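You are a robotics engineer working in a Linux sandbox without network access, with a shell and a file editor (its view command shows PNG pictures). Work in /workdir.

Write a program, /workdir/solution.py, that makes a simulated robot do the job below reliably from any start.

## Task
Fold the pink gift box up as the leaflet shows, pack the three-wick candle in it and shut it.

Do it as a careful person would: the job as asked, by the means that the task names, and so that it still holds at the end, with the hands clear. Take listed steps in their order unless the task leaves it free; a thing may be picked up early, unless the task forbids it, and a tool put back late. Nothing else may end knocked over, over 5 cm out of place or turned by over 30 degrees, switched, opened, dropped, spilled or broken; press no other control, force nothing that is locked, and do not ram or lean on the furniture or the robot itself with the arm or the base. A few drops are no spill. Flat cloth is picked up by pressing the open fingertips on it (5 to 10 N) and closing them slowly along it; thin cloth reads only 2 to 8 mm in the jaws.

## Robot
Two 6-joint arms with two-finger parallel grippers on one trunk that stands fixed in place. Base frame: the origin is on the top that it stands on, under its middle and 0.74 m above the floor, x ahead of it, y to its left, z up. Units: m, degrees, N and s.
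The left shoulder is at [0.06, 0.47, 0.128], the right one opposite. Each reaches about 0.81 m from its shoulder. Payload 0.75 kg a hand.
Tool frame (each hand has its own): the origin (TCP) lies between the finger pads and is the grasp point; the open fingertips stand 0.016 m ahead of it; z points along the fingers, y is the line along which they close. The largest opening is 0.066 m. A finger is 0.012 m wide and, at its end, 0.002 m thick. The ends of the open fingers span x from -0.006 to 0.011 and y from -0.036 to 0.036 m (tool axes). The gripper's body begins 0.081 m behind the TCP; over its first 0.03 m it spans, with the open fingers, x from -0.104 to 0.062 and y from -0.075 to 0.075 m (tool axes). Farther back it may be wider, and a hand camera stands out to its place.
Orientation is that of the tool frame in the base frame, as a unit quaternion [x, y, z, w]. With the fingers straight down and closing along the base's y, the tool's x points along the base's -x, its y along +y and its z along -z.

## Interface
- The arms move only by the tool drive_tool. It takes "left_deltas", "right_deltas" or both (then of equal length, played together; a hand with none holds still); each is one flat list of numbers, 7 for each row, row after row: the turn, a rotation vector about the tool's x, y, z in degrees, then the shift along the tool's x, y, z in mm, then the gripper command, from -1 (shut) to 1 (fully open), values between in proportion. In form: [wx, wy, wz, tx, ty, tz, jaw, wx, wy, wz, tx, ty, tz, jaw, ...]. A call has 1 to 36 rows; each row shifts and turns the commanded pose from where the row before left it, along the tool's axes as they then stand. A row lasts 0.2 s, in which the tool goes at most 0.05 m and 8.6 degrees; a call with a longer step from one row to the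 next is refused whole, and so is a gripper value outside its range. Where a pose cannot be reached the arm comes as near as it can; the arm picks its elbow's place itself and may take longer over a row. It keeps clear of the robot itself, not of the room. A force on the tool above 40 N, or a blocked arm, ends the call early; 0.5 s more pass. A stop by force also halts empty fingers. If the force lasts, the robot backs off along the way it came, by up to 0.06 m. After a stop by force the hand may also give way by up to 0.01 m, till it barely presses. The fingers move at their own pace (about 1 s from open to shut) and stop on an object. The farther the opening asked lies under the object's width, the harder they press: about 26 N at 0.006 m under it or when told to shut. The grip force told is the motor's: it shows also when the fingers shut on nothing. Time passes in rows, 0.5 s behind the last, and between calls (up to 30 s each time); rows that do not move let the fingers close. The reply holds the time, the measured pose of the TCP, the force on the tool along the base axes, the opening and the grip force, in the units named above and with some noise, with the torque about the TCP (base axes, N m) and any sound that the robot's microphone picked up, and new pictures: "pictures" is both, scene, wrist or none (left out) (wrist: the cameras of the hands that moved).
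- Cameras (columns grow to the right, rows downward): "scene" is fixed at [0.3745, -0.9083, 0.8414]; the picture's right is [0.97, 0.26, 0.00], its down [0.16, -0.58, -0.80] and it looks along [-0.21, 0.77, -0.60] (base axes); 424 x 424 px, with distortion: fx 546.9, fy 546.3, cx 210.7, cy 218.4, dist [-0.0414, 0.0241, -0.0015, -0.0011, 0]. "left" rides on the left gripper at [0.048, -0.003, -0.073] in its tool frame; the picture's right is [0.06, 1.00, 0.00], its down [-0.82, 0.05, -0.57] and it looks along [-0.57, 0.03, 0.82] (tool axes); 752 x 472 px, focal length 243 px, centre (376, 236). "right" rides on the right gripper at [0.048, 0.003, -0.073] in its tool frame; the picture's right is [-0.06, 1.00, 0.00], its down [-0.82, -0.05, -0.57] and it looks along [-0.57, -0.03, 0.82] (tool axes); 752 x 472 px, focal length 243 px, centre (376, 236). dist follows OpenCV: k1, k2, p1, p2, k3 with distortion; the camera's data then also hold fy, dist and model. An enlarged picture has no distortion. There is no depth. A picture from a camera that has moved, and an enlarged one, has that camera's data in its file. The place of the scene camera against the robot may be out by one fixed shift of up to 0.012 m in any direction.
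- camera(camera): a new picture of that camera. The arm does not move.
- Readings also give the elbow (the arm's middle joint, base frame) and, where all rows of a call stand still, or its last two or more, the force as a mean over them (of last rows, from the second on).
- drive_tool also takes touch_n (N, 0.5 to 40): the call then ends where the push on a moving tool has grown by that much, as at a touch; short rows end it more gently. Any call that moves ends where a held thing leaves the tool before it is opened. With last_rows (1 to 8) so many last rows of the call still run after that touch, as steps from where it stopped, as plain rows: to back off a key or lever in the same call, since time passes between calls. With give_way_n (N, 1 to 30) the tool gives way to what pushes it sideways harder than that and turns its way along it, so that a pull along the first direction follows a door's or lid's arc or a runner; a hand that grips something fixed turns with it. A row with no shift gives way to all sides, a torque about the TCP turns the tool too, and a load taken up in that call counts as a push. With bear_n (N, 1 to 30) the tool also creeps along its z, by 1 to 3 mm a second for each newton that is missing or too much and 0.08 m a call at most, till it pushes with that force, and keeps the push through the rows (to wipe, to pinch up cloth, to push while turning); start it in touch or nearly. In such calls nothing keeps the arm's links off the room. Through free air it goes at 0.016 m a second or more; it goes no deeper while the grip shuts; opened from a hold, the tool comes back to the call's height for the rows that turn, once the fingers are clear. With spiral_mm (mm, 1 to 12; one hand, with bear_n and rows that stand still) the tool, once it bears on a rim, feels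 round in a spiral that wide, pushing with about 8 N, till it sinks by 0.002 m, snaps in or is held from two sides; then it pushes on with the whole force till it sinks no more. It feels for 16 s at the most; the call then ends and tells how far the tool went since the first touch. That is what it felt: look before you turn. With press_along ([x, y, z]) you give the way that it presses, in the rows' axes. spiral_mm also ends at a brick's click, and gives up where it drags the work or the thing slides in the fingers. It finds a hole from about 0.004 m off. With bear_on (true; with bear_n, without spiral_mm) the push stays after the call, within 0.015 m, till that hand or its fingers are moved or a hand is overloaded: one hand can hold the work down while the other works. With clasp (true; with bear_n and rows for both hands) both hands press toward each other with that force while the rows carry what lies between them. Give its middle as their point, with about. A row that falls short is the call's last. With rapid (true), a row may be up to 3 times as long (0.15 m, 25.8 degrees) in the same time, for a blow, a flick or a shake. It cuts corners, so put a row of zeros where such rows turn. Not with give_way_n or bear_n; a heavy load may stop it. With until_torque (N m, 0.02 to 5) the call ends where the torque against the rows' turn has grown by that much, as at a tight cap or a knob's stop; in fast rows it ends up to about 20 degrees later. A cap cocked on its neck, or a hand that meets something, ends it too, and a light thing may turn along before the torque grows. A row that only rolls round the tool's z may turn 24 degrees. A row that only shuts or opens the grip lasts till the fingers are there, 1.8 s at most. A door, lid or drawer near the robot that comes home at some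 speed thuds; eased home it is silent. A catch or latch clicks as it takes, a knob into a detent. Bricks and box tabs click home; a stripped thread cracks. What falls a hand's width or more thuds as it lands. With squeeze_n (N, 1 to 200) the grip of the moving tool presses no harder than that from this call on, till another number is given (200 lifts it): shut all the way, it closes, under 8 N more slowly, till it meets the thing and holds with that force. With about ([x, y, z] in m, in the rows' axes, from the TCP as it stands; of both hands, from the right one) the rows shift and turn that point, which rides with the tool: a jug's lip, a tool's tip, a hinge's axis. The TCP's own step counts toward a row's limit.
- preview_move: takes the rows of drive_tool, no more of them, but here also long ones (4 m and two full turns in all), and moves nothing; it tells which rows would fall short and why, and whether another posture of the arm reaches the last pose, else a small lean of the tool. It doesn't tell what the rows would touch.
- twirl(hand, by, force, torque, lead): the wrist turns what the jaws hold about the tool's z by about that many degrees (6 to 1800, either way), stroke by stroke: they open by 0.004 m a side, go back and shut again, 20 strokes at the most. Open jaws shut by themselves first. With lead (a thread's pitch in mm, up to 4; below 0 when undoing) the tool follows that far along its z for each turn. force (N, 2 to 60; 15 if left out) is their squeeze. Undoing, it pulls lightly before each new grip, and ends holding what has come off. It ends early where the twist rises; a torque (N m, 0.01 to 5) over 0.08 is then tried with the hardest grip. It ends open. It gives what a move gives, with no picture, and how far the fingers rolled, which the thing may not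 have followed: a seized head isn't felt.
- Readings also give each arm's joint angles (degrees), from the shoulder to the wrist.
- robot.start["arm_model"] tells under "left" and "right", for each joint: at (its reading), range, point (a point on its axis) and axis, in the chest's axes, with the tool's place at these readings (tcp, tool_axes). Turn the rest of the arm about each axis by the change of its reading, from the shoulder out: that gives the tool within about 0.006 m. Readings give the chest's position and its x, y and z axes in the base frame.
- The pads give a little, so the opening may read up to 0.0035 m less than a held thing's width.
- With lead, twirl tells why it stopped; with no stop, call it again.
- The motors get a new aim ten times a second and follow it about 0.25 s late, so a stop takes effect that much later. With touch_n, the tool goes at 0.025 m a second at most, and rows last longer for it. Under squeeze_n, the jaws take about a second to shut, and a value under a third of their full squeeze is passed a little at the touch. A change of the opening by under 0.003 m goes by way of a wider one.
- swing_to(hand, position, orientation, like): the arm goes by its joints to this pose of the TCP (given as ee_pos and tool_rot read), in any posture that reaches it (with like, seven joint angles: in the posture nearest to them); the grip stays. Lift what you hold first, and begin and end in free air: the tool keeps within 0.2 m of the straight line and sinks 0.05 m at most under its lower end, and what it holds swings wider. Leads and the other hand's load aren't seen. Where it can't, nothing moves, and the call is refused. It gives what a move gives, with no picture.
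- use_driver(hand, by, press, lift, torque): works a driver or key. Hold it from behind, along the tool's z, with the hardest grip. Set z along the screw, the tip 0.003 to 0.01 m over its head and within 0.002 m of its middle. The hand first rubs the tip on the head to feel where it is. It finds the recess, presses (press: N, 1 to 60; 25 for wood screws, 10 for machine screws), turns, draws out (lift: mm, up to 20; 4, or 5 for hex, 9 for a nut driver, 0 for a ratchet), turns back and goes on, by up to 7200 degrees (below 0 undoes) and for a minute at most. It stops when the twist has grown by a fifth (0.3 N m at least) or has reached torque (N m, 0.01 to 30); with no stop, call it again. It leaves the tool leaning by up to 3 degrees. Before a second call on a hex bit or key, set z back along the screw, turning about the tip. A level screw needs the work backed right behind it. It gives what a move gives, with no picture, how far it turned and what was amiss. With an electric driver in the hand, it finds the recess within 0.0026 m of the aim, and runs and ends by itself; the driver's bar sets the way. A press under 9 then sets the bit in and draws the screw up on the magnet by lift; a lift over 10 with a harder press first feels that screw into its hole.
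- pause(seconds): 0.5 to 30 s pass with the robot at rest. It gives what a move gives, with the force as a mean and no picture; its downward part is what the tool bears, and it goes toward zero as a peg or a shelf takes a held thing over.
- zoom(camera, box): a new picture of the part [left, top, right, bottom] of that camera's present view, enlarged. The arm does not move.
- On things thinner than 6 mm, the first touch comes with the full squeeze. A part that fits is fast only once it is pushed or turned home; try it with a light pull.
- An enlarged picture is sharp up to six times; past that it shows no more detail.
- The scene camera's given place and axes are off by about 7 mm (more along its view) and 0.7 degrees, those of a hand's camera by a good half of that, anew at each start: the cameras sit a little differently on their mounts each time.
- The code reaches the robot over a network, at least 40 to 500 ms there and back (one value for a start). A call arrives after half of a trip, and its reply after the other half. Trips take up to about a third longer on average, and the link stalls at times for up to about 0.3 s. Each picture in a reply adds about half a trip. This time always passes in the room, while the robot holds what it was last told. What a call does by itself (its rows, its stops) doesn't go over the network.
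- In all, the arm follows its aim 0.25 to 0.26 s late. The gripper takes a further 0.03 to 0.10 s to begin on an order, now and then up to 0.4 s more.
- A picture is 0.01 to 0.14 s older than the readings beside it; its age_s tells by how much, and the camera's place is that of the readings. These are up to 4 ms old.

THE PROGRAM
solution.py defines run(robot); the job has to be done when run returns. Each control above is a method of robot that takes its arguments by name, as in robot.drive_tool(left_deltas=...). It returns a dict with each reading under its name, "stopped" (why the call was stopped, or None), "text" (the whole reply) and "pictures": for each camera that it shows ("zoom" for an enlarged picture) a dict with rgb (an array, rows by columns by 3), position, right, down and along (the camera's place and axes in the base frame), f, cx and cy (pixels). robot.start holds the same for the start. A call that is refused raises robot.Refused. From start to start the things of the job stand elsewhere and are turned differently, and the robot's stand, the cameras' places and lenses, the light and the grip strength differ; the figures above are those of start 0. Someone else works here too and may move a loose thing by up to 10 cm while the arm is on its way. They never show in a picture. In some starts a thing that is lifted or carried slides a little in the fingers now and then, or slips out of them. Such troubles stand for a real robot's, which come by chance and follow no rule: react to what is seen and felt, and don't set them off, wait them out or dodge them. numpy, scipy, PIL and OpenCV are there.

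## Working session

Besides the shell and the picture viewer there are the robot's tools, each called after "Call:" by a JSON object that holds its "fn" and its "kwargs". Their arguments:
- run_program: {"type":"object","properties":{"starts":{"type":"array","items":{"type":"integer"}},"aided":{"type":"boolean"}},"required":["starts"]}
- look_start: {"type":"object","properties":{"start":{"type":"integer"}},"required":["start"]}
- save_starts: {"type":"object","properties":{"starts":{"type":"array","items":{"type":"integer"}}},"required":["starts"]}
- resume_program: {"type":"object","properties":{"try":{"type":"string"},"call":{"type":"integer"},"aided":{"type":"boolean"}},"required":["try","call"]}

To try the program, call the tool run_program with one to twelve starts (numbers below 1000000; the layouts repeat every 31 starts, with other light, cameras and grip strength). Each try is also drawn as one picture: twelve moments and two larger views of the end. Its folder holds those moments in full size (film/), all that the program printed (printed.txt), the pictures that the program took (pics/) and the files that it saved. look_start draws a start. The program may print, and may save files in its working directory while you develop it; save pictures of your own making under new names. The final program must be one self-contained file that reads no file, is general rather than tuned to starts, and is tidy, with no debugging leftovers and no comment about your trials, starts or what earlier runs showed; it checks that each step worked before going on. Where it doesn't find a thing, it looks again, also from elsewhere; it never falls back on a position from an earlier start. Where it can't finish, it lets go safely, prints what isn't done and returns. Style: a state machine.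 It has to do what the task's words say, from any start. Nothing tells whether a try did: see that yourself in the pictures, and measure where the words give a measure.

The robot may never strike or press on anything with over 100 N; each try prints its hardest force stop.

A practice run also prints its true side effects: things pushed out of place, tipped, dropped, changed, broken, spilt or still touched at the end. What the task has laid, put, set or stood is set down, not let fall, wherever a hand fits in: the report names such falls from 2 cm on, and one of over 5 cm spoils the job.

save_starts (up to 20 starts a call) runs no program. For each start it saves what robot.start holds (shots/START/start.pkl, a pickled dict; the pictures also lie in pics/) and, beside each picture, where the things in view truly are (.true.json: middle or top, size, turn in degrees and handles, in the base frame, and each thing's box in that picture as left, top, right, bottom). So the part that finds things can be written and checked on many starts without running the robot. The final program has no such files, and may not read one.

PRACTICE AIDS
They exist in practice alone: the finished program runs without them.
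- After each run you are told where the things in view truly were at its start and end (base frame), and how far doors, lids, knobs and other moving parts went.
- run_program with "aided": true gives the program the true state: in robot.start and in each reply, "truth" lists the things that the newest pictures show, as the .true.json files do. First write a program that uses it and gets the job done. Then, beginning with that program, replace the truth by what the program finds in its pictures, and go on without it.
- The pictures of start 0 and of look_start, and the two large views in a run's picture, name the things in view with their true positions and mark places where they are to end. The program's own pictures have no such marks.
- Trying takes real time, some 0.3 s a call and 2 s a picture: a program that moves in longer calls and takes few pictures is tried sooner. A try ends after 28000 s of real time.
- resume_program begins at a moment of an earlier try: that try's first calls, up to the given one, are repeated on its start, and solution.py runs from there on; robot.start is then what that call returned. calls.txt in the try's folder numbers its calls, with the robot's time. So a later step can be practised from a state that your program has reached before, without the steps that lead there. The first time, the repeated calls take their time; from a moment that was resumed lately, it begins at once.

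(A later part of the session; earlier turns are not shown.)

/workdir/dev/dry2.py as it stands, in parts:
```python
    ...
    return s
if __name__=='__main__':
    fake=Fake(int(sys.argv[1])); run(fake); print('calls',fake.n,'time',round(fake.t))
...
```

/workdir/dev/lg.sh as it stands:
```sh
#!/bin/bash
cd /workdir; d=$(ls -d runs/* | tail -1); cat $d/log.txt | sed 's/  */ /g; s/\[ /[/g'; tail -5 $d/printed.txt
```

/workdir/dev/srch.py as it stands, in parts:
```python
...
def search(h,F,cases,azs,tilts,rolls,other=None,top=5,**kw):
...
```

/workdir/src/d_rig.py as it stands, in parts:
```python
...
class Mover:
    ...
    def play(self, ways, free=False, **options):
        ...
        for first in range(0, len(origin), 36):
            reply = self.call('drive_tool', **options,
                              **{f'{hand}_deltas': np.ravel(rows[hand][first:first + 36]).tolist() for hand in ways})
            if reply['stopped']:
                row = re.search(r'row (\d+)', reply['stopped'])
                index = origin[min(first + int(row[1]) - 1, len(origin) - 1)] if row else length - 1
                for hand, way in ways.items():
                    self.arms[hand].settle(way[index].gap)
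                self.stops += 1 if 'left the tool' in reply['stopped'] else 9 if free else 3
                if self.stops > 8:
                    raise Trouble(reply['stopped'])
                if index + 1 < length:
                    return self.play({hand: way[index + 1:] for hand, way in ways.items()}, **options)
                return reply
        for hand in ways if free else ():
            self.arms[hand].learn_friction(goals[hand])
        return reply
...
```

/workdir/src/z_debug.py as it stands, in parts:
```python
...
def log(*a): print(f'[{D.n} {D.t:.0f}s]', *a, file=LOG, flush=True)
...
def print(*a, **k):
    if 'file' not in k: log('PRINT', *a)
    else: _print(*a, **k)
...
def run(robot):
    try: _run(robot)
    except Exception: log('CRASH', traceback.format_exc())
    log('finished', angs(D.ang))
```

```bash
cd /workdir; cat > dev/sm.py <<'EOF'
"sm.py RUN [starts]: one-line-per-step summary"
import sys,glob,re
for d in sorted(glob.glob(f'/workdir/runs/{sys.argv[1]}_start*')):
    if sys.argv[2:] and d.split('start')[-1] not in sys.argv[2:]: continue
    print('#####',d.split('/')[-1]); out=[]
    for l in open(d+'/log.txt'):
        m=re.match(r'\[(\d+) (\d+)s\] (.*)',l)
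        if not m: continue
        t=m[3].strip()
        if t.startswith('=='): out.append(f'{m[1]}:'+t[3:].replace('left','L').replace('right ','R ').replace(' right',' R').replace('front','f').replace('back','b').replace(' ','.'))
        elif t.startswith('PRINT'): out.append('<<'+t[6:].split(' - ')[-1][:60]+'>>')
        elif t.startswith('STOP'): out.append(f'!{m[1]}'+('held' if 'left the' in t else 'force' if 'force' in t else 'blocked'))
        elif 'heard' in t: out.append('('+t.split(':')[-1].strip()+')')
        elif t.startswith(('CRASH','finished')): out.append(t)
    print(' '.join(out))
EOF
python3 dev/sm.py 065
```

```text
##### 065_start0
0:find_blank 17:find_candle 20:drag_blank 33:park_candle 49:survey_again 62:flip_ear.f 77:raise_wall.f 95:slide_to_b_station 107:flip_ear.b 122:raise_wall.b 151:fold_ear.L.f 167:fold_ear.L.b 175:fold_ear.R.f !181held 194:fold_ear.R.b 202:right_b_wall.R 210:raise_side.R 221:roll_side.R 233:raise_side.L 254:roll_side.L !261held 266:seat_side.L (click, click) 276:seat_side.R (click, click) 288:pack_candle !295force <<stopped in row 4 (left hand): the force on the tool passed i>> 295:recover 300:pack_candle 320:fold_wing.R 335:shut_lid.R 366:shut_lid.R <<the box has moved>> 368:recover 373:shut_lid.R !378force !383force !384force <<stopped in row 3 (left hand): the force on the tool passed i>> 384:recover 392:shut_lid.R <<Not done: shut_lid right>> finished Rfear=90 fro=90 Rout=90 Rtop=86 Rinn=93 Lfear=90 Rbear=90 Lout=90 bac=92 Ltop=89 Linn=91 Rwin=88 lid=56 Lbear=90 Lwin=103 tuc=-48
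##### 065_start11
0:find_blank 17:find_candle 20:drag_blank 33:park_candle 49:survey_again 62:flip_ear.f 77:raise_wall.f 95:slide_to_b_station 107:flip_ear.b 121:raise_wall.b !141force 150:fold_ear.L.f 166:fold_ear.L.b 174:fold_ear.R.f 192:fold_ear.R.b 200:right_b_wall.R 208:raise_side.R 219:roll_side.R 231:raise_side.L 252:roll_side.L 264:seat_side.L (click, click) 274:seat_side.R (click, click) 286:pack_candle 306:fold_wing.R 321:shut_lid.R <<the lid and its wing are not between the fingers>> 336:recover 341:fold_wing.R <<the box is not where it should be>> 358:recover 363:fold_wing.R 378:shut_lid.R 409:shut_lid.R !414force !419force !420force <<stopped in row 3 (left hand): the force on the tool passed i>> 420:recover 428:shut_lid.R <<Not done: shut_lid right>> finished Rfear=90 fro=90 Rout=90 Rtop=84 Rinn=95 Rbear=90 Lfear=90 bac=92 Lout=90 Rwin=88 Lbear=90 lid=57 tuc=-48 Linn=91 Ltop=88 Lwin=101
##### 065_start13
0:find_blank 17:find_candle 21:drag_blank 34:park_candle 50:survey_again 63:flip_ear.f 77:raise_wall.f 95:slide_to_b_station 107:flip_ear.b 121:raise_wall.b !141force 150:fold_ear.L.f 166:fold_ear.L.b 174:fold_ear.R.f 192:fold_ear.R.b 200:right_b_wall.R 208:raise_side.R 219:roll_side.R 231:roll_side.R !235force 243:roll_side.R !247force !249force !251force <<stopped in row 2 (right hand): the force on the tool passed >> 251:recover 259:roll_side.R <<Not done: roll_side right>> finished Lfear=86 Lbear=78 fro=83 bac=86 Rfear=85 Rout=51 Rbear=83 Rwin=12 Rinn=61 Rtop=41
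##### 065_start29
0:find_blank 17:find_candle 21:drag_blank 34:park_candle 50:survey_again 63:flip_ear.f 77:raise_wall.f 95:slide_to_b_station 107:flip_ear.b 121:raise_wall.b 150:fold_ear.L.f 166:fold_ear.L.b 174:fold_ear.R.f 192:fold_ear.R.b 200:right_b_wall.R 208:raise_side.R 219:roll_side.R !224held !225held 231:raise_side.L 252:roll_side.R <<the box has moved>> 256:recover 261:roll_side.R !273force !274force 281:roll_side.R <<Not done: roll_side right>> finished Rfear=85 fro=73 Rout=51 Rtop=46 Lfear=87 Rinn=63 Rbear=83 Lout=43 bac=86 Ltop=21 Lbear=82 Rwin=13
##### 065_start7
0:find_blank 17:find_candle 21:drag_blank 34:park_candle 57:survey_again 70:flip_ear.f 84:raise_wall.f 102:slide_to_b_station 114:flip_ear.b 128:raise_wall.b 157:fold_ear.L.f 173:fold_ear.L.b 181:fold_ear.R.f 199:fold_ear.R.b 207:right_b_wall.R 215:raise_side.R 226:roll_side.R 238:raise_side.L 259:roll_side.L 271:seat_side.L (click, click) 281:seat_side.L 291:seat_side.L 301:seat_side.L <<Not done: seat_side left>> (click, click) finished Rfear=90 fro=90 Lfear=90 Rout=90 Rtop=80 Rinn=99 Lout=89 Rbear=89 Ltop=90 Linn=89 bac=86 Rwin=14 Lbear=89
##### 065_start8
0:find_blank 17:find_candle 21:park_candle 37:drag_blank 50:survey_again 63:flip_ear.f 78:raise_wall.f 96:slide_to_b_station 108:flip_ear.b 123:raise_wall.b 152:fold_ear.L.f 168:fold_ear.L.b 176:fold_ear.R.f 194:fold_ear.R.b 202:right_b_wall.R 210:raise_side.R 221:roll_side.R !226held 233:raise_side.L 254:roll_side.L 266:seat_side.L (click, click) 276:seat_side.R (click, click) 288:pack_candle !297held <<the candle has slipped out of the fingers>> 299:recover 304:pack_candle <<the candle could not be gripped>> 343:recover 346:pack_candle <<the candle could not be gripped>> 385:recover 388:pack_candle <<Not done: pack_candle>> finished Linn=90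 Ltop=90 Lout=89 Lfear=90 Lbear=89 fro=90 bac=85 Rfear=90 Rout=89 Rbear=89 Rtop=90 Rinn=90 Rwin=12
```

```bash
cd /workdir; cat > dev/tr.sh <<'EOF'
#!/bin/bash
# tr.sh RUN START FROM TO
awk -v a=$3 -v b=$4 '/^\[/{n=substr($1,2)+0} n>=a&&n<=b' /workdir/runs/$1_start$2/log.txt | sed 's/  */ /g; s/^\[\([0-9]*\) [0-9]*s\]/\1/; s/\.0,/,/g; s/\.0\]/]/g; s/ cpu [0-9.]*//' | grep -v "^ true *| off *$" | cut -c1-${5:-170}
EOF
chmod +x dev/tr.sh; dev/tr.sh 065 13 200 232; echo; dev/tr.sh 065 29 208 231; echo; dev/tr.sh 065 0 210 233
```

```text
200 track 3 prior [211.8, 2.2, 0.2] got [212, 2.9, 0] true [212, 2, 0] 
 true Rbear=83 | off 
200 == right_back_wall right
202 . right_back_wall:1165 | r g0 e[1,2,1] F[0,-12,0]
203 . right_back_wall:1166 fro=93 bac=93 lid=11 Rwin=29 | l g2 e[-2,1,0] F[-2,3,9] | r g0 e[0,0,1] F[-8,-8,0]
204 . right_back_wall:1167 fro=90 bac=86 lid=2 Rwin=12 | l g2 e[-2,2,0] F[1,-3,14] | r g0 e[0,1,-1] F[4,9,0]
205 . right_back_wall:1168 | r g0 e[2,-1,0] F[-9,-4,-3]
207 . right_back_wall:1169 | l g2 e[-2,2,0] F[0,-2,14] | r g66 e[0,2,-2] F[-1,0,-3]
208 track 3 prior [212, 2.9, 0] got [212.5, 3.9, 0.1] true [212, 3, 0] 
 true bac=86 Rwin=12 | off tuc=-3
208 == raise_side right
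210 . raise_side:1204 | r g50 e[1,2,0] F[2,0,7]
211 . raise_side:1205 fro=75 bac=82 box[210, 2, -1] | l g2 e[-2,1,-4] F[1,-2,-6]
212 . raise_side:1206 | r g50 e[2,-1,2] F[-6,-7,4]
213 . raise_side:1208 fro=89 Rout=22 Rinn=8 Rtop=9 box[213, 5, -1] | l g2 e[-2,4,0] F[-1,1,14] | r g51 e[1,0,-1] F[-2,-2,-9]
214 . raise_side:1209 Rfear=90 Rout=90 Rbear=90 Rinn=13 Rtop=48 | l g2 e[-1,4,0] F[-1,5,15] | r g40 e[0,0,-2] F[-6,-12,0]
215 . raise_side:1211 Rfear=85 Rout=47 Rbear=83 Rinn=2 Rtop=22 | l g2 e[-2,3,0] F[-1,3,16] | r g40 e[-2,0,1] F[7,6,0]
216 . raise_side:1213 | r g40 e[1,3,2] F[-1,1,-7]
218 . raise_side:1214 | l g2 e[-1,3,0] F[-1,2,16] | r g66 e[-1,1,-6] F[0,0,-7]
219 track 3 prior [212.5, 3.9, 0.1] got [212.9, 5.9, -0.4] true [213, 5, -1] 
 true bac=80 Rout=47 Rtop=22 | off tuc=-3
219 == roll_side right
221 . roll_side:1223 | r g50 e[0,-1,0] F[1,1,4]
222 . roll_side:1224 Rfear=90 Rout=90 Rbear=90 Rinn=65 Rtop=64 | l g2 e[-1,3,0] F[-1,-2,12] | r g45 e[5,4,-3] F[-6,-11,1]
223 . roll_side:1227 Rout=87 Rinn=72 Rtop=70 | r g37 e[3,1,-3] F[-6,-11,1]
224 . roll_side:1227 Rinn=86 Rtop=73 | r g28 e[2,2,-4] F[3,4,6]
225 . roll_side:1227 Rinn=96 Rtop=75 | r g20 e[1,2,-6] F[5,13,-2]
226 . roll_side:1227 Rinn=110 Rtop=70 | r g10 e[1,-1,-5] F[8,18,-1]
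227 . roll_side:1227 | r g8 e[1,-1,-5] F[5,15,0]
228 . roll_side:1229 Rfear=86 Rout=51 Rbear=83 Rinn=61 Rtop=40 | r g40 e[2,0,-5] F[7,10,0]
230 . roll_side:1230 | l g2 e[-1,3,0] F[-1,-3,13] | r g66 e[-1,0,-3] F[5,4,0]
231 track 3 prior [212.9, 5.9, -0.4] got [212.9, 5.7, -0.5] true [213, 4, -1] 
 true bac=82 Rout=51 Rinn=61 Rtop=40 | off Rout=43 tuc=-3
231 == roll_side right

208 track 3 prior [218.7, 5.8, -0.6] got [217.9, 6.7, -1] true [224, 8, -2] 
 true bac=87 Rwin=13 | off tuc=-3
208 == raise_side right
210 . raise_side:1204 | r g50 e[1,1,0] F[1,0,5]
211 . raise_side:1205 fro=74 bac=84 box[218, 3, -1] | l g2 e[-1,1,-4] F[-1,1,-8]
212 . raise_side:1206 | r g50 e[-1,0,1] F[-7,-7,4]
213 . raise_side:1208 fro=88 Rout=18 Rtop=8 Rinn=7 Lout=3 box[222, 5, -1] | l g3 e[0,4,0] F[-1,0,10] | r g50 e[0,0,-2] F[2,1,-10]
214 . raise_side:1209 Rfear=90 Rout=90 Rtop=50 Rinn=13 Rbear=90 Lout=1 bac=80 box[220, 8, -2] | l g3 e[0,4,-3] F[0,2,11] | r g40 e[-2,1,-2] F[-8,-13,0]
215 . raise_side:1211 Rfear=85 Rout=47 Rtop=23 Rinn=2 Rbear=79 | l g3 e[0,4,-3] F[-2,1,10] | r g40 e[1,-1,0] F[8,8,-1]
216 . raise_side:1213 | r g40 e[3,-2,-2] F[0,2,-8]
218 . raise_side:1214 | l g3 e[0,4,-3] F[-2,-1,10] | r g66 e[-1,2,-6] F[2,2,-6]
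219 track 3 prior [217.9, 6.7, -1] got [213, 6.8, -1.5] true [220, 8, -2] 
 true fro=88 Rout=47 Rtop=23 bac=80 | off tuc=-3
219 == roll_side right
221 . roll_side:1223 | r g50 e[0,0,0] F[2,0,5]
222 . roll_side:1224 Rfear=89 Rout=89 Rtop=79 Rinn=48 Rbear=91 | l g3 e[0,4,-4] F[2,-7,11] | r g44 e[3,3,-2] F[-6,-11,2]
223 . roll_side:1227 Rtop=83 Rinn=57 Rbear=89 | r g37 e[2,-1,-2] F[-7,-11,1]
224 STOP go stopped in row 2 (right hand): the held thing left the tool; the commanded pose is now the measured one
224 . roll_side:1227 Rtop=87 Rinn=68 | r g28 e[1,0,-1] F[1,1,0]
225 STOP go stopped in row 2 (right hand): the held thing left the tool; the commanded pose is now the measured one
225 . roll_side:1227 Rtop=74 Rinn=90 box[222, 8, -2] | r g20 e[2,-1,4] F[-4,-8,-2]
226 . roll_side:1227 Rtop=70 Rinn=106 | r g11 e[2,-4,6] F[6,12,1]
227 . roll_side:1227 Rinn=110 | r g9 e[2,-3,5] F[5,9,0]
228 . roll_side:1229 Rinn=108 | r g40 e[3,-2,4] F[8,11,0]
230 . roll_side:1230 | l g2 e[1,5,-3] F[0,0,0] | r g66 e[0,0,-4] F[5,4,-4]
231 track 3 prior [213, 6.8, -1.5] got [216.3, 7.5, -1.3] true [222, 9, -2] 
 true Rfear=90 Rout=90 Rtop=71 Rinn=108 Rbear=90 bac=84 | off Rbear=-10 tuc=-3
231 == raise_side left

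210 track 3 prior [216.4, 6.6, -1.4] got [216.4, 5.9, -0.1] true [219, 8, -1] 
 true bac=89 Rwin=13 | off tuc=-4
210 == raise_side right
212 . raise_side:1204 | r g50 e[1,1,-2] F[2,0,5]
213 . raise_side:1205 fro=72 bac=84 box[218, 2, 0] | l g2 e[1,-2,4] F[0,2,-8]
214 . raise_side:1206 | r g50 e[2,0,0] F[-6,-6,3]
215 . raise_side:1208 fro=90 Rout=24 Rtop=7 Rinn=6 box[216, 6, 0] | l g2 e[-1,2,2] F[0,-2,7] | r g50 e[1,-1,-2] F[0,-1,-10]
216 . raise_side:1209 Rfear=90 Rout=90 Rtop=51 Rinn=13 Rbear=90 box[214, 7, -2] | l g2 e[-2,2,1] F[-3,6,6] | r g41 e[0,1,-2] F[-6,-13,0]
217 . raise_side:1211 Rfear=86 Rout=47 Rtop=24 Rinn=2 Rbear=83 | l g2 e[-2,2,1] F[-3,5,5] | r g40 e[1,0,-1] F[9,7,-1]
218 . raise_side:1213 | r g40 e[1,0,1] F[-1,2,-6]
220 . raise_side:1214 | l g2 e[-2,2,1] F[-3,4,6] | r g66 e[-1,2,-7] F[1,0,-6]
221 track 3 prior [216.4, 5.9, -0.1] got [212.5, 4.8, -0.5] true [215, 7, -1] 
 true Rout=47 Rtop=24 bac=82 | off tuc=-4
221 == roll_side right
223 . roll_side:1223 | r g50 e[0,0,0] F[2,-1,6]
224 . roll_side:1224 Rfear=90 Rout=90 Rtop=85 Rinn=41 Rbear=90 | l g2 e[-2,2,1] F[-2,-4,8] | r g45 e[3,3,-3] F[-4,-8,2]
225 . roll_side:1227 Rout=88 Rtop=91 Rinn=48 | r g37 e[1,0,-2] F[-6,-11,2]
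226 . roll_side:1227 Rtop=94 Rinn=64 | r g29 e[0,2,-3] F[3,4,5]
227 . roll_side:1227 Rtop=93 Rinn=69 | r g22 e[1,-2,-1] F[6,16,3]
228 . roll_side:1227 Rtop=70 Rinn=107 | r g11 e[0,-3,1] F[4,11,3]
229 . roll_side:1227 Rinn=109 | r g9 e[2,-1,0] F[1,9,-1]
230 . roll_side:1229 Rtop=73 Rinn=106 | r g40 e[1,1,-4] F[6,9,-1]
232 . roll_side:1230 | l g2 e[-2,1,1] F[-1,-3,7] | r g66 e[-1,0,-4] F[3,6,-2]
233 track 3 prior [212.5, 4.8, -0.5] got [212.7, 4.7, -0.1] true [216, 6, 0] 
 true Rfear=90 Rout=90 Rtop=74 Rinn=105 Rbear=90 bac=85 | off Rbear=-7 tuc=-4
233 == raise_side left
```

```bash
cd /workdir; for s in 0 7 8 11; do echo "# $s"; grep -E "roll_side:12(24|27|29)" runs/065_start$s/log.txt | sed 's/  */ /g; s/.*roll_side:12[0-9]* //; s/| l g2[^|]*//; s/| r g2 [^|]*//; s/[RL][fb]ear=[0-9]* //g; s/ F\[.*//' | tr '\n' ';' | sed 's/;\([^;]*g4[456]\)/\n\1/g'; echo; done; dev/tr.sh 065 13 231 251 | grep -v "track\|true"; dev/tr.sh 065 29 231 275 | grep -v "track\|true"
```

```text
# 0
Rout=90 Rtop=85 Rinn=41 | r g45 e[3,3,-3];Rout=88 Rtop=91 Rinn=48 | r g37 e[1,0,-2];Rtop=94 Rinn=64 | r g29 e[0,2,-3];Rtop=93 Rinn=69 | r g22 e[1,-2,-1];Rtop=70 Rinn=107 | r g11 e[0,-3,1];Rinn=109 | r g9 e[2,-1,0];Rtop=73 Rinn=106 | r g40 e[1,1,-4]
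Lout=90 Ltop=88 Linn=36 | l g44 e[3,3,0];Ltop=91 Linn=50 | l g37 e[1,0,-2];Ltop=93 Linn=65 ;Ltop=91 Linn=72 ;Ltop=75 Linn=104 | l g13 e[0,-2,1];Ltop=78 | l g9 e[0,-2,1];Linn=101 | l g40 e[0,-1,5];
# 7
Rout=90 Rtop=79 Rinn=45 | r g44 e[1,2,-2];Rout=88 Rtop=90 Rinn=49 | r g36 e[1,0,-1];Rtop=96 Rinn=60 bac=85 | r g28 e[-1,1,-2];Rtop=92 Rinn=70 | r g21 e[-1,-1,0];Rtop=74 Rinn=106 | r g9 e[-1,-2,2];Rtop=78 Rinn=102 | r g8 e[0,-1,1];Rinn=101 | r g40 e[-1,-1,-3]
Lout=89 Ltop=98 Linn=25 | l g45 e[3,4,-2];Linn=40 | l g37 e[1,1,-1];Linn=59 ;Ltop=88 Linn=76 ;Ltop=70 Linn=108 | l g10 e[2,-2,1];Ltop=78 Linn=102 | l g8 e[3,-1,0];Ltop=79 Linn=100 | l g40 e[2,1,-2];
# 8
Rout=90 Rtop=84 Rinn=41 | r g45 e[4,3,-2];Rout=88 Rtop=92 Rinn=46 | r g37 e[3,-1,-1];bac=86 Rtop=96 Rinn=59 | r g28 e[2,1,0];Rinn=64 | r g21 e[2,-3,3];Rtop=70 Rinn=105 | r g11 e[3,-3,7];Rinn=109 | r g8 e[3,-2,7];Rtop=77 Rinn=102 | r g40 e[1,-2,7]
Linn=36 Ltop=89 Lout=90 | l g44 e[4,4,-2];Linn=47 Ltop=92 | l g37 e[3,1,-1];Linn=64 Ltop=94 ;Linn=67 ;Linn=97 Ltop=74 | l g14 e[2,-4,2];Linn=104 Ltop=76 | l g8 e[2,-1,1];Linn=102 | l g40 e[1,2,-4];
# 11
Rout=87 Rtop=78 Rinn=50 | r g45 e[3,3,-3];Rinn=61 | r g37 e[1,0,-1];Rinn=80 | r g28 e[0,2,-3];Rinn=89 | r g20 e[0,0,-5];Rtop=71 Rinn=109 | r g11 e[0,-2,-3];| r g8 e[0,-2,-3];| r g40 e[1,0,-5]
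Lout=90 Linn=40 Ltop=84 | l g44 e[3,4,-2];Linn=50 Ltop=89 | l g37 e[2,0,-1];Linn=68 Ltop=91 ;Linn=72 ;Linn=106 Ltop=70 | l g12 e[0,-3,1];Linn=109 Ltop=71 | l g9 e[0,-2,1];Linn=105 Ltop=74 | l g40 e[-2,-1,-3];
231 == roll_side right
233 . roll_side:1223 | r g50 e[-1,2,-1] F[3,-1,6]
234 . roll_side:1224 bac=86 Rout=65 Rbear=117 Rinn=42 Rtop=73 | l g2 e[-1,3,0] F[0,-2,13] | r g44 e[1,-4,22] F[-9,-14,27]
235 STOP go stopped in row 2 (right hand): the force on the tool passed its limit at 40 N (the readings are from after the stop); th
235 . roll_side:1227 Rbear=95 Rinn=58 Rtop=60 | r g47 e[1,-6,30] F[1,1,1]
236 . roll_side:1227 bac=90 Rout=72 Rbear=115 Rinn=50 Rtop=67 | r g28 e[1,-10,35] F[-5,-4,39]
237 . roll_side:1227 bac=92 Rout=76 Rbear=122 Rinn=45 Rtop=71 | r g20 e[2,-13,38] F[1,8,36]
238 . roll_side:1227 Rinn=44 | r g10 e[1,-14,39] F[2,8,36]
239 . roll_side:1227 | r g0 e[2,-10,38] F[0,2,37]
240 . roll_side:1229 bac=86 Rfear=86 Rout=51 Rinn=61 Rtop=41 box[213, 2, 0] | r g40 e[2,0,3] F[8,11,0]
242 . roll_side:1230 | l g2 e[-2,1,1] F[0,-1,1] | r g66 e[-1,0,-4] F[2,3,-4]
243 == roll_side right
245 . roll_side:1223 Rbear=83 | r g50 e[0,1,2] F[3,0,6]
246 . roll_side:1224 Rout=63 Rbear=108 Rinn=51 Rtop=66 | l g2 e[-2,1,1] F[-2,1,0] | r g45 e[1,-2,22] F[-12,-20,28]
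247 STOP go stopped in row 2 (right hand): the force on the tool passed its limit at 40 N (the readings are from after the stop); th
247 . roll_side:1227 bac=88 Rout=68 Rbear=130 Rinn=56 Rtop=62 | r g37 e[1,-6,31] F[5,8,8]
248 . roll_side:1227 bac=90 Rout=70 Rbear=133 Rinn=49 Rtop=68 | r g29 e[2,-8,35] F[-8,-18,32]
249 STOP go stopped in row 2 (right hand): the force on the tool passed its limit at 40 N (the readings are from after the stop); th
249 . roll_side:1227 Rbear=117 Rinn=59 Rtop=59 | r g26 e[1,-11,39] F[-2,-6,2]
250 . roll_side:1227 Rout=80 Rbear=109 Rinn=72 Rtop=50 | r g8 e[3,-20,37] F[-2,7,34]
251 STOP go stopped in row 2 (right hand): the force on the tool passed its limit at 40 N (the readings are from after the stop); th
251 . roll_side:1227 bac=92 Rout=82 Rinn=76 Rtop=47 | r g0 e[2,-19,35] F[0,0,1]
251 PRINT roll_side right - stopped in row 2 (right hand): the force on the tool passed its limit at 40 N (the readings are from after the stop); the commanded pose is no
251 == recover
231 == raise_side left
232 . let_go:1093 box[223, 4, -1] | l g30 e[4,-5,11] F[8,-11,0]
235 . hold:1106 | r g66 e[0,3,-4] F[-4,-6,-4]
236 . hold:1107 | r g44 e[-1,1,-2] F[-6,-9,2]
237 . hold:1108 | r g2 e[-1,-1,-1] F[-4,-5,0]
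238 . hold:1115 box[223, -1, -1] | r g2 e[1,-1,-1] F[6,12,-2]
239 . hold:1116 | r g2 e[1,-1,0] F[6,9,14]
240 . hold:1117 | l g66 e[0,1,-4] F[1,-1,-6] | r g2 e[1,-1,0] F[6,10,14]
243 . raise_side:1204 | l g50 e[2,0,-1] F[-1,-1,4]
244 . raise_side:1205 Rfear=88 fro=83 Rout=81 Rtop=50 Rinn=77 Rbear=88 box[223, -5, -1] | r g2 e[1,1,-7] F[-1,0,-8]
245 . raise_side:1206 | l g50 e[2,0,2] F[-6,9,3]
246 . raise_side:1208 fro=87 Rtop=46 Rinn=83 Lout=24 Linn=7 Ltop=8 box[222, -6, -2] | l g50 e[0,-1,-1] F[0,1,-10] | r g2 e[2,3,0] F[-2,-3,16]
247 . raise_side:1209 fro=88 Lfear=90 Lout=90 Linn=13 Ltop=46 Lbear=90 | l g40 e[-1,-1,0] F[-7,13,0] | r g2 e[1,3,0] F[-1,-3,15]
248 . raise_side:1211 Lfear=87 Lout=47 Linn=2 Ltop=21 Lbear=80 | l g40 e[2,-1,2] F[8,-7,0] | r g2 e[1,3,0] F[-4,-7,12]
249 . raise_side:1213 | l g40 e[0,-3,1] F[-1,-1,-8]
251 . raise_side:1214 | l g66 e[-1,1,-4] F[0,-2,-5] | r g2 e[1,3,0] F[-4,-6,13]
252 == roll_side right
253 . let_go:1093 Rfear=84 fro=73 Rout=51 Rinn=63 Rbear=81 box[213, -6, -5] | r g30 e[2,-2,-4] F[9,9,-1]
256 . hold:1106 | l g66 e[-1,3,-4] F[-3,6,-4]
256 PRINT roll_side right - the box has moved
256 == recover
257 . back_away:1514 | l g66 e[1,1,0] F[0,1,3]
258 . back_away:1515 | l g66 e[2,0,2] F[10,-8,2]
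260 . recover:1524 | l g66 e[1,0,-1] F[6,-5,0] | r g66 e[0,1,-6] F[1,1,-7]
261 == roll_side right
263 . hold:1106 | l g66 e[-1,2,-4] F[-4,6,-5]
264 . hold:1107 | l g44 e[0,1,0] F[-6,11,1]
265 . hold:1108 Rfear=85 fro=89 box[216, -6, -6] | l g2 e[0,-2,0] F[9,-11,-1]
266 . hold:1115 box[224, 1, 0] | l g2 e[2,-1,0] F[7,-10,0]
267 . hold:1116 | l g2 e[2,0,1] F[3,-4,11]
268 . hold:1117 | l g2 e[2,0,1] F[2,-6,12] | r g66 e[0,0,-2] F[2,4,-2]
271 . roll_side:1223 | r g50 e[0,-1,1] F[3,-1,5]
272 . roll_side:1224 Rout=63 Rtop=78 Rinn=37 Rbear=111 Lout=44 bac=84 Lbear=80 | l g2 e[2,1,0] F[3,-10,11] | r g44 e[1,-3,22] F[-12,-15,25]
273 STOP go stopped in row 2 (right hand): the force on the tool passed its limit at 40 N (the readings are from after the stop); th
273 . roll_side:1227 Rout=67 Rtop=69 Rinn=47 Rbear=119 bac=86 Lbear=81 | r g37 e[1,-7,31] F[4,6,8]
274 STOP go stopped in row 8 (right hand): the force on the tool passed its limit at 49 N (the readings are from after the stop); th
274 . roll_side:1227 Rout=65 Rtop=65 Rinn=53 Rbear=87 | r g38 e[1,-9,36] F[1,2,5]
275 . roll_side:1227 Rout=74 Rtop=62 Rinn=56 Rbear=107 bac=89 Lbear=85 | r g20 e[2,-14,38] F[-4,2,37]
```

```bash
cd /workdir; cat > dev/an.py <<'EOF'
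"an.py RUN 'regex of place' crease... : table of true angles after the calls made there"
import sys,glob,pickle,re
def recs(d):
    f=open(d+'/rec.pkl','rb')
    while True:
        try: yield pickle.load(f)
        except Exception: return
if __name__=='__main__':
  for d in sorted(glob.glob(f'/workdir/runs/{sys.argv[1]}_start*')):
    print(d.split('start')[-1].rjust(4),' '.join(f"{r['n']}:"+'/'.join(f"{r['ang'].get(k.replace('_',' '),-99):.0f}" for k in sys.argv[3:]) for r in recs(d) if r['kind']=='move' and re.search(sys.argv[2],r['at'] or '')))
EOF
python3 dev/an.py 065 'press_back_wall:107[57]' back; python3 dev/an.py 065 'right_back_wall:116[57]|raise_side:1205|roll_side:122[34]' back front | cut -c1-150;  for s in 0 13; do dev/tr.sh 065 $s 126 150 | grep -v "track\|true"; done; grep -n "def press" -A16 dev/e23.py dev/st.py | head -60
```

```text
   0 144:150 145:150
  11 143:139 144:138
  13 143:134 144:133
  29 143:149 144:148
   7 150:150 151:149
   8 145:149 146:148
   0 204:73/90 206:89/90 213:84/72 223:82/89 224:83/89 246:85/83 256:83/90 257:83/90
  11 202:70/90 204:85/90 211:81/76 221:80/89 222:81/90 244:82/83 254:82/89 255:83/90
  13 202:72/89 204:86/90 211:82/75 221:80/89 222:82/89 233:82/90 234:86/90 245:86/90 246:86/90
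  29 202:73/88 204:87/90 211:84/74 221:80/88 222:82/87 244:83/83 271:82/89 272:84/90
   7 209:74/90 211:90/91 218:86/77 228:83/88 229:83/88 251:86/83 261:85/90 262:86/90
   8 204:73/89 206:88/90 213:84/78 223:83/88 224:83/88 246:86/83 256:83/90 257:84/90
126 . raise_wall:1037 | l g0 e[1,0,0] F[2,-3,11]
127 . raise_wall:1038 | r g66 e[-2,0,-2] F[-3,0,-4]
128 . raise_wall:1039 | r g32 e[0,0,1] F[0,0,4]
129 . raise_wall:1040 Rbear=34 | r g20 e[0,0,-1] F[9,3,-7]
130 . raise_wall:1041 Rbear=47 | r g2 e[-2,-1,-1] F[6,5,-1]
131 . raise_wall:1042 | l g0 e[1,2,-7] F[0,1,-8]
132 . raise_wall:1042 | l g0 e[0,-1,-1] F[2,-13,0]
133 . raise_wall:1045 Rbear=-14 bac=112 | r g2 e[-4,1,5] F[-2,0,3]
134 . raise_wall:1045 Rbear=-26 bac=136 box[219, -49, 46] | r g2 e[2,2,2] F[-5,0,12]
136 . press_back_wall:1069 | l g0 e[-1,0,-2] F[-1,16,0]
137 . press_back_wall:1070 | l g0 e[-4,2,-1] F[1,-20,4]
138 . press_back_wall:1072 Rbear=-9 | r g24 e[-1,1,-4] F[-2,0,-6]
140 . press_back_wall:1074 | r g0 e[0,0,-1] F[1,2,5]
141 . press_back_wall:1076 Rbear=-16 bac=145 Lbear=-14 | l g0 e[-5,3,1] F[0,-10,10] | r g0 e[-6,3,1] F[-10,-11,16]
142 . press_back_wall:1076 Rbear=-30 bac=152 Lbear=-29 | l g0 e[-7,4,6] F[1,-12,23] | r g0 e[-9,4,5] F[-14,-16,30]
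143 . press_back_wall:1076 Rbear=-46 Lbear=-45 | l g0 e[-1,6,-1] F[0,13,-1] | r g0 e[-3,3,-3] F[4,7,1]
144 . press_back_wall:1077 Rbear=-41 Lbear=-41 | l g0 e[1,2,-9] F[0,2,-7]
145 . press_back_wall:1077 Rbear=-39 Lbear=-39 | l g0 e[-1,0,0] F[1,-14,1]
146 . press_back_wall:1078 Rbear=-20 bac=88 Lbear=-20 box[223, -44, 46] | r g0 e[0,0,-1] F[4,10,-4]
147 . press_back_wall:1081 | r g0 e[0,-1,-1] F[-11,-6,-3]
150 . press_back_wall:1083 | l g48 e[0,0,-5] F[2,-4,-6] | r g48 e[0,0,-2] F[6,4,-1]
126 . raise_wall:1038 | r g66 e[-1,0,-2] F[2,0,-4]
127 . raise_wall:1039 | r g33 e[0,0,0] F[3,1,5]
128 . raise_wall:1040 Rbear=34 | r g20 e[1,1,1] F[8,2,-6]
129 . raise_wall:1041 Rbear=48 | r g2 e[1,1,0] F[6,5,0]
130 . raise_wall:1042 | l g0 e[1,1,-8] F[-1,0,-7]
131 . raise_wall:1042 | l g0 e[0,0,-1] F[3,-10,-1]
132 . raise_wall:1045 bac=112 Rbear=-15 box[209, -47, 47] | r g2 e[-5,1,5] F[-1,0,4]
133 . raise_wall:1045 bac=137 Rbear=-26 box[212, -48, 46] | r g2 e[1,1,2] F[-5,-1,14]
135 . press_back_wall:1069 | l g0 e[-1,0,2] F[-1,12,1]
136 . press_back_wall:1070 | l g0 e[-2,2,1] F[0,-14,6]
137 . press_back_wall:1072 Rbear=-9 | r g24 e[0,-1,-6] F[-3,0,-7]
139 . press_back_wall:1074 | r g0 e[1,0,-1] F[1,0,5]
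140 . press_back_wall:1076 Lbear=-14 bac=145 Rbear=-16 | l g0 e[-4,2,2] F[-1,-8,14] | r g0 e[-6,3,0] F[-8,-12,18]
141 STOP go_both stopped in row 3 (right hand): the force on the tool passed its limit at 40 N (the readings are from after the stop); th
141 . press_back_wall:1076 Lbear=-31 bac=148 Rbear=-31 box[215, -44, 46] | l g0 e[-7,3,9] F[0,3,2] | r g0 e[-8,4,6] F[4,5,1]
142 . press_back_wall:1076 Lbear=-12 bac=136 Rbear=-5 box[220, -38, 47] | l g0 e[-3,0,5] F[0,13,1] | r g0 e[1,1,4] F[2,2,-3]
143 . press_back_wall:1077 | l g0 e[-2,-1,2] F[0,-1,-6]
144 . press_back_wall:1077 bac=133 | l g0 e[-1,-1,6] F[0,-9,1]
145 . press_back_wall:1078 bac=85 box[227, -29, 51] | r g0 e[0,-1,6] F[4,9,-4]
146 . press_back_wall:1081 | r g0 e[1,-3,6] F[-10,-7,-2]
149 . press_back_wall:1083 | l g66 e[1,1,-3] F[2,-2,-4] | r g66 e[1,1,-2] F[3,4,-1]
150 == fold_ear left front
```

```bash
cd /workdir; dev/tr.sh 065 7 271 305 | grep -v "track\|true"; for s in 0 8 11; do grep -A0 -E "seat_side:|heard" runs/065_start$s/log.txt | sed 's/  */ /g' | cut -c1-120 | grep -v "g66"; done; grep -n "164" dev/*.py | head
```

```text
271 == seat_side left
273 heard: click, click
273 . seat_side:1239 | l g66 e[0,2,-3] F[-4,6,-4]
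274 . seat_side:1240 | l g0 e[-1,0,-1] F[2,-2,5]
275 . seat_side:1243 | l g0 e[1,0,-1] F[4,-4,14]
276 . seat_side:1243 Ltop=90 Linn=90 | l g0 e[1,0,-2] F[0,-4,19]
277 . seat_side:1244 Linn=89 | l g0 e[2,3,-5] F[-1,0,-8]
278 . seat_side:1244 | l g0 e[2,1,-2] F[8,-11,0]
280 . seat_side:1247 | l g66 e[0,1,-4] F[7,-4,-1] | r g2 e[3,3,0] F[0,1,14]
281 == seat_side left
283 . seat_side:1239 | l g66 e[0,2,-2] F[-4,7,-5]
284 . seat_side:1240 | l g0 e[-1,0,-1] F[1,-1,5]
285 . seat_side:1243 | l g0 e[0,2,-2] F[1,-2,11]
286 . seat_side:1243 | l g0 e[1,1,-2] F[0,-6,20]
287 . seat_side:1244 | l g0 e[1,2,-6] F[0,0,-7]
288 . seat_side:1244 | l g0 e[3,1,-3] F[9,-13,-1]
290 . seat_side:1247 | l g66 e[0,1,-3] F[6,-6,-2] | r g2 e[3,4,1] F[-1,2,13]
291 == seat_side left
293 . seat_side:1239 | l g66 e[0,2,-3] F[-4,5,-5]
294 . seat_side:1240 | l g0 e[-2,1,-2] F[-1,3,3]
295 . seat_side:1243 | l g0 e[0,1,-2] F[0,-2,11]
296 . seat_side:1243 | l g0 e[0,0,-2] F[1,-8,20]
297 . seat_side:1244 | l g0 e[-1,3,-6] F[-1,0,-7]
298 . seat_side:1244 | l g0 e[1,0,-1] F[8,-12,0]
300 . seat_side:1247 | l g66 e[0,0,-3] F[7,-5,-1] | r g2 e[3,4,0] F[-1,1,13]
301 == seat_side left
301 PRINT Not done: seat_side left
302 heard: click, click
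302 . back_away:1514 | r g22 e[-1,5,-8] F[2,5,-6]
303 . back_away:1515 | r g22 e[1,0,0] F[9,8,0]
304 finished Rfear=90 fro=90 Lfear=90 Rout=90 Rtop=80 Rinn=99 Lout=89 Rbear=89 Ltop=90 Linn=89 bac=86 Rwin=14 Lbear=89
--
[269 626s] . seat_side:1240 | l g0 e[0,0,-2] F[2,-2,5]
[270 628s] heard: click, click
[270 628s] . seat_side:1243 Ltop=83 Linn=96 | l g0 e[1,1,-1] F[4,-6,17]
[271 629s] . seat_side:1243 Ltop=90 Linn=91 | l g0 e[1,1,-2] F[4,-10,21]
[272 631s] . seat_side:1244 | l g0 e[0,1,-5] F[-1,0,-8]
[273 633s] . seat_side:1244 | l g0 e[1,0,-2] F[8,-12,-1]
--
--
[281 654s] . seat_side:1240 | r g0 e[-1,1,-1] F[1,1,5]
[282 656s] heard: click, click
[282 656s] . seat_side:1243 Rtop=81 Rinn=98 | r g0 e[0,0,-1] F[2,5,14]
[283 657s] . seat_side:1243 Rtop=87 Rinn=93 | r g0 e[0,0,-2] F[0,6,20]
[284 659s] . seat_side:1244 | r g0 e[0,0,-5] F[0,0,-5]
[285 661s] . seat_side:1244 | r g0 e[1,0,-4] F[8,10,0]
--
[269 585s] . seat_side:1240 | l g0 e[0,0,-1] F[1,-1,5]
[270 586s] heard: click, click
[270 586s] . seat_side:1243 Linn=97 Ltop=82 | l g0 e[1,2,-1] F[1,-2,12]
[271 588s] . seat_side:1243 Linn=90 Ltop=90 | l g0 e[1,2,-2] F[0,-6,20]
[272 590s] . seat_side:1244 | l g0 e[2,2,-6] F[0,-1,-6]
[273 592s] . seat_side:1244 | l g0 e[0,1,-5] F[7,-10,0]
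[275 596s] . seat_side:1247 | l g48 e[0,0,-4] F[4,-4,-3] | r g2 e[3,2,0] F[-1,0,16]
--
--
[281 611s] . seat_side:1240 | r g0 e[0,0,-1] F[3,2,5]
[282 613s] heard: click, click
[282 613s] . seat_side:1243 Rtop=84 Rinn=95 | r g0 e[1,1,-1] F[0,0,12]
[283 614s] . seat_side:1243 Rtop=90 Rinn=91 | r g0 e[1,2,-2] F[0,4,18]
[284 616s] . seat_side:1244 | r g0 e[2,1,-5] F[-2,-2,-6]
[285 618s] . seat_side:1244 | r g0 e[1,-1,-3] F[9,12,1]
--
[267 555s] . seat_side:1240 | l g0 e[-1,0,-2] F[4,-4,6]
[268 556s] heard: click, click
[268 556s] . seat_side:1243 Linn=98 Ltop=82 | l g0 e[1,2,-1] F[4,-7,14]
[269 558s] . seat_side:1243 Linn=91 Ltop=89 | l g0 e[1,2,-3] F[2,-9,20]
[270 559s] . seat_side:1244 | l g0 e[0,2,-7] F[-1,1,-8]
[271 561s] . seat_side:1244 | l g0 e[-1,0,-4] F[9,-11,0]
[273 565s] . seat_side:1247 | l g54 e[-1,0,-3] F[4,-4,-2] | r g2 e[2,3,0] F[-2,0,15]
--
--
[279 580s] . seat_side:1240 | r g0 e[-1,0,-2] F[2,0,5]
[280 581s] heard: click, click
[280 581s] . seat_side:1243 Rtop=81 Rinn=98 | r g0 e[-1,0,-1] F[1,2,13]
[281 582s] . seat_side:1243 Rtop=85 Rinn=96 | r g0 e[-1,0,-1] F[-4,-2,15]
[282 584s] . seat_side:1244 | r g0 e[-2,1,-6] F[0,0,-8]
[283 586s] . seat_side:1244 | r g0 e[0,0,-5] F[8,11,0]
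dev/e23.py:22:    for t,f in((150,6),(164,11)):
```

```bash
cd /workdir; sed -n 1,32p dev/e23.py; grep -n -i "press\|P 1[56]" runs/06[12]*/log.txt | head -20 | cut -c1-220
```

```text
def wall(g,h,k):
    name='front' if k>0 else 'back'; ear=name[0]+'ear'+TAG[h]; X=lambda w,e:g.expect(**{name:w,ear:e}); o=OTHER[h]
    z=flip(g,h,(74*k,134),(0,1),180,38,F=4.5,N=8); X(0,20)
    B=lambda t:np.interp(t,(0,30,90,135,153),(48,43,0,-25,-35))
    P=lambda t,gap=0,f=2:on_ear(k,t,B(t),24,14,gap,z,26.5-k/2,f=(0,0,-f*(t>10)))
    E=lambda v,w:finger((78*k,v,z+w),P(0).M,32,(0,1,0))
    g.swing(h,E(160,60),-1)
    pin(g,o,5,0,7); look(g)
    g.move(h,E(150,6)); g.go(h,E(142,2),E(120,2.5),step=5); X(0,45); g.go(h,P(0,20),step=5)
    g.go(h,P(0),step=10,pictures='scene'); g.show(h,'pinch')
    leave(g,o,90,(40,160,40))
    X(135,B(135)); g.go(h,*[P(t) for t in(15,30,45,60,75,90,105,120,130)],P(138,f=4),step=6,turn=4,pictures='scene'); g.show(h,138); g.frame()
    if k>0:
        X(80,0); g.go(h,P(142,f=5),P(135,f=3),P(110),P(88),step=8,turn=5)
        a=P(88,30,0); g.go(h,a,a.by(*a.M[:,2]*-40),a.by(*a.M[:,2]*-45).by(0,0,60),step=12); look(g); g.show(h,'free'); return
    def Q(t,M,f=0,off=0):
        n=np.array([-k*sin(t),0,cos(t)]); return poke(np.array([54*k+45*k*cos(t),48,1.5+45*sin(t)])-n*(1.5+off),M,n).but(f=np.array([0,0,-f]))
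    Mo=lean(5,20,200) if k>0 else lean(-6,16,205); Mh=lean(10*k,24,250)
    g.swing(o,Q(136,Mo).by(20,60,100)); g.move(o,Q(136,Mo,0,12)); g.go(o,Q(138,Mo,3),step=5)
    a=g.now(h).but(f=np.zeros(3),gap=24); g.go(h,a,a.by(*a.M[:,2]*-35),a.by(*a.M[:,2]*-45).by(0,0,60),step=12)
    g.swing(h,Q(138,Mh).by(-20,50,100)); g.move(h,Q(138,Mh,0,10))
    for t,f in((150,6),(164,11)):
        X(t,-45); g.both(*[[Q(t,Mo if x==o else Mh,f)] for x in HANDS],step=4,pictures='scene'); g.show(h,f"press {t} {f} {g.r[o+'_ft_force']} {g.r[h+'_ft_force']}")
    g.both(*[[Q(150,Mo if x==o else Mh,3)] for x in HANDS],step=4); leave(g,o,80,(110,120,40))
    M=lambda t:lean(k*np.interp(t,(95,150),(22 if k>0 else 33,10)),np.interp(t,(95,150),(0,24)),250)
    X(92,-25); g.go(h,*[Q(t,M(t),1) for t in(135,120,105)],Q(92,M(92)),Q(85,M(85),0,12),step=8); a=Q(85,M(85),0,20); g.go(h,a.by(0,10,30),a.by(-10,130,50).but(M=lean(-15,0,250)),a.by(80,170,70).but(M=lean(0,10,250))); look(g); g.show(h,'free')
def upright(g,h):
    w=g.ang['back']; M=lean(0,45,200); a=Aim((-54-105*cos(w)-25,106,105*sin(w)),M,0)
    g.move(h,a.by(70,70,0),a.by(0,60,0),a); g.expect(back=94,lid=12); g.work(h,Aim((-55,106,105),M,0,(.3,0,0)),Aim((-25,106,103),M,0,(.7,0,0)),pictures='scene'); g.show(h,'push')
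    g.expect(back=90,lid=0); g.work(h,Aim((-70,106,105),M,0),step=8); g.go(h,Aim((-70,165,115),M,0),Aim((0,200,120),M,0),pictures='scene'); g.show(h,'free')
def run(robot):
    g=setup(robot); drag(g,190,-10,8)
runs/061_start29/log.txt:20:#67 press 150 6 [5.6, -1.1, 15.9] l [26 50 27] e [4.5 1.8 2. ] g0 fearL-10 fearR-12 front142 |-0,-1,2 y0 t0
runs/061_start29/log.txt:21:#68 press 158 11 [7.6, -2.7, 20.8] l [24 50 24] e [5.6 1.8 4.8] g0 fearL-20 fearR-21 front146 |-0,-1,2 y0 t0
runs/061_start29/log.txt:22:#71 press 160 5 [5.7, -5.3, 12.7] [5.5, 6.6, 14.1] r [14 45 20] e [ 1.9  2.7 -0.4] g0 fearL-53 fearR-54 front157 |-1,-1,2 y0 t0
runs/061_start29/log.txt:23:#72 press 165 11 [6.9, -2.9, 19.4] [1.7, 9.0, 20.2] r [13 46 18] e [2.5 3.2 1.2] g0 fearL-70 fearR-71 front160 |-1,-1,1 y0 t0
runs/061_start29/log.txt:32:#114 press 150 6 [-2.0, -7.4, 13.2] l [-28  49  26] e [-7.3  3.1  0.7] g0 fearL-35 fearR-36 front90 bearL-6 bearR-12 back140 |1,-1,2 y-1 t0
runs/061_start29/log.txt:33:#115 press 158 11 [0.2, -13.6, 19.6] l [-26  48  24] e [-8.5  3.6  3.6] g0 fearL-35 fearR-36 front90 bearL-15 bearR-16 back144 |1,-1,2 y-1 t0
runs/061_start29/log.txt:34:#118 press 160 5 [0.5, -10.6, 17.3] [-2.9, -5.3, 15.8] r [-20  46  23] e [-4.8  2.3  2.9] g0 fearL-35 fearR-36 front90 bearL-42 bearR-42 back153 |1,-0,2 y-1 t0
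runs/061_start29/log.txt:35:#119 press 165 11 [0.6, -12.0, 16.5] [-4.8, -2.5, 19.1] r [-18  46  18] e [-5.1  2.6  1.5] g0 fearL-35 fearR-36 front80 bearL-66 bearR-66 back160 lid-9 |1,-0,2 y-1 t0
runs/062_start29/log.txt:25:#94 press 150 6 [-1.9, -8.3, 12.2] [-11.8, -12.2, 15.0] r [-27  46  27] e [-7.7  2.2 -0. ] g0 fearL-1 fearR2 front74 bearL-9 bearR-10 back135 |3,-0,2 y-1 t0
runs/062_start29/log.txt:27:#95 press 164 11 [-0.2, -10.7, 23.2] [-16.8, -18.9, 29.0] r [-24  46  23] e [-11.1   2.9   5.4] g0 fearL-1 fearR2 front74 bearL-9 bearR-26 back149 |3,-0,2 y-1 t0
```

```bash
cd /workdir; dev/tr.sh 065 0 288 366 | grep -v "track\|true"
```

```text
288 == pack_candle
290 . find_candle:1266 | l g66 e[0,1,-4] F[0,-1,-8]
293 . take_candle:1289 | l g66 e[0,0,1] F[0,0,7]
294 . take_candle:1290 | l g66 e[0,1,0] F[-1,3,2]
295 STOP glide stopped in row 4 (left hand): the force on the tool passed its limit at 47 N (the readings are from after the stop); the
295 . take_candle:1298 | l g66 e[6,-4,15] F[0,-1,-2]
295 PRINT pack_candle - stopped in row 4 (left hand): the force on the tool passed its limit at 47 N (the readings are from after the stop); the commanded pose is now the
295 == recover
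296 . back_away:1514 | l g66 e[1,1,0] F[1,0,-8]
297 . back_away:1515 | l g66 e[1,1,6] F[-1,-2,-8]
299 . recover:1524 | l g66 e[-2,2,-2] F[-4,4,-6] | r g66 e[0,1,-3] F[-2,1,0]
300 == pack_candle
302 . find_candle:1266 | l g66 e[-1,2,-4] F[-1,-1,-8]
305 . take_candle:1289 | l g66 e[0,1,0] F[0,-2,7]
306 . take_candle:1290 | l g66 e[0,1,0] F[0,-2,5]
307 . take_candle:1298 | l g66 e[0,-1,0] F[0,-3,6]
308 . take_candle:1299 | l g52 e[0,0,-1] F[0,-4,12]
309 . take_candle:1301 | l g52 e[0,0,-1] F[0,1,-12]
310 . pack_candle:1360 | l g52 e[0,0,-1] F[-1,-2,-10]
311 . pack_candle:1363 | l g52 e[-1,1,-4] F[-8,20,-6]
312 . pack_candle:1366 | l g52 e[-2,1,-4] F[2,-5,3]
313 . pack_candle:1367 | l g52 e[-2,1,0] F[3,-8,14]
314 . pack_candle:1369 lid=-1 | l g58 e[-3,0,-1] F[-1,4,-1]
315 . pack_candle:1370 | l g58 e[0,2,-9] F[-4,10,-5]
316 . pack_candle:1371 | l g58 e[0,2,-8] F[-5,11,-5]
317 . pack_candle:1372 | l g58 e[-1,0,-3] F[8,-12,2]
319 . pack_candle:1375 | l g66 e[-1,0,-4] F[4,-5,-2] | r g66 e[0,1,-3] F[0,0,0]
320 == fold_wing right
322 . hold:1106 | l g66 e[0,2,-5] F[-4,9,-4]
323 . hold:1107 | l g28 e[-2,0,-2] F[1,-1,4]
324 . hold:1108 | l g2 e[-2,0,-3] F[1,-1,5]
325 . hold:1116 | l g2 e[-2,0,-2] F[3,-6,13]
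326 . hold:1117 | l g2 e[-2,0,-2] F[2,-7,13] | r g66 e[0,1,-3] F[0,1,0]
329 . overfold_wing:1400 | r g16 e[0,0,1] F[0,-9,0]
330 . overfold_wing:1401 bac=88 Rwin=160 lid=-3 | l g2 e[-3,-1,-2] F[3,-8,14] | r g17 e[3,1,-1] F[1,0,4]
331 . leave_wing:1407 Rwin=82 lid=-2 | r g44 e[1,0,0] F[4,10,-2]
332 . leave_wing:1409 | r g44 e[0,0,0] F[-7,-5,-1]
334 . fold_wing:1414 | l g2 e[-3,0,-2] F[2,-5,12] | r g66 e[-2,1,-3] F[-4,-1,-4]
335 == shut_lid right
336 . let_go:1093 | l g30 e[0,2,-5] F[7,-11,0]
339 . hold:1106 | r g66 e[0,2,-4] F[-5,-9,-6]
340 . hold:1107 | r g28 e[-1,1,-2] F[2,2,4]
341 . hold:1108 box[214, 1, -2] | r g2 e[0,0,-3] F[2,3,7]
342 . hold:1116 | r g2 e[0,0,-2] F[2,5,12]
343 . hold:1117 | l g66 e[-1,1,-4] F[4,-4,-3] | r g2 e[0,0,-2] F[2,5,12]
346 . overfold_wing:1400 | l g16 e[0,-1,2] F[-1,11,-1]
347 . overfold_wing:1401 bac=91 lid=-3 Lwin=154 | l g19 e[3,1,0] F[1,0,5] | r g2 e[-1,0,-2] F[-1,-2,11]
348 . shut_lid:1429 Lwin=172 box[213, -1, 0] | l g6 e[4,1,0] F[-1,18,3]
349 . let_go:1093 box[211, -3, 0] | r g30 e[1,1,-6] F[8,13,1]
351 . shut_lid:1434 lid=8 box[210, -4, -3] | l g6 e[0,0,1] F[-8,10,1]
353 . shut_lid:1438 | r g16 e[-1,-1,-1] F[-2,-12,-4]
354 . shut_lid:1439 lid=24 tuc=2 box[211, 1, 5] | r g36 e[-4,-3,8] F[-3,2,13]
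355 . leave_wing:1407 lid=27 Lwin=103 | l g43 e[0,0,0] F[5,-11,-5]
356 . leave_wing:1409 | l g43 e[-1,0,1] F[-9,5,-2]
357 . shut_lid:1442 Rwin=89 lid=88 box[223, -1, 9] | r g37 e[2,0,1] F[-10,-11,1]
358 . shut_lid:1445 lid=72 box[233, -1, 11] | r g53 e[1,1,-8] F[-2,-1,-6]
359 . press_lid:1454 lid=50 | r g0 e[0,1,-1] F[-5,-12,-4]
360 . press_lid:1455 lid=88 | r g0 e[-1,2,3] F[-2,2,16]
361 . press_lid:1456 lid=85 | r g0 e[1,0,-5] F[-2,-1,-6]
362 . press_lid:1456 lid=53 | r g0 e[2,0,-2] F[6,10,0]
365 . press_lid:1457 | l g66 e[-2,2,-7] F[2,0,-7] | r g66 e[1,1,-3] F[3,4,-5]
366 == shut_lid right
```

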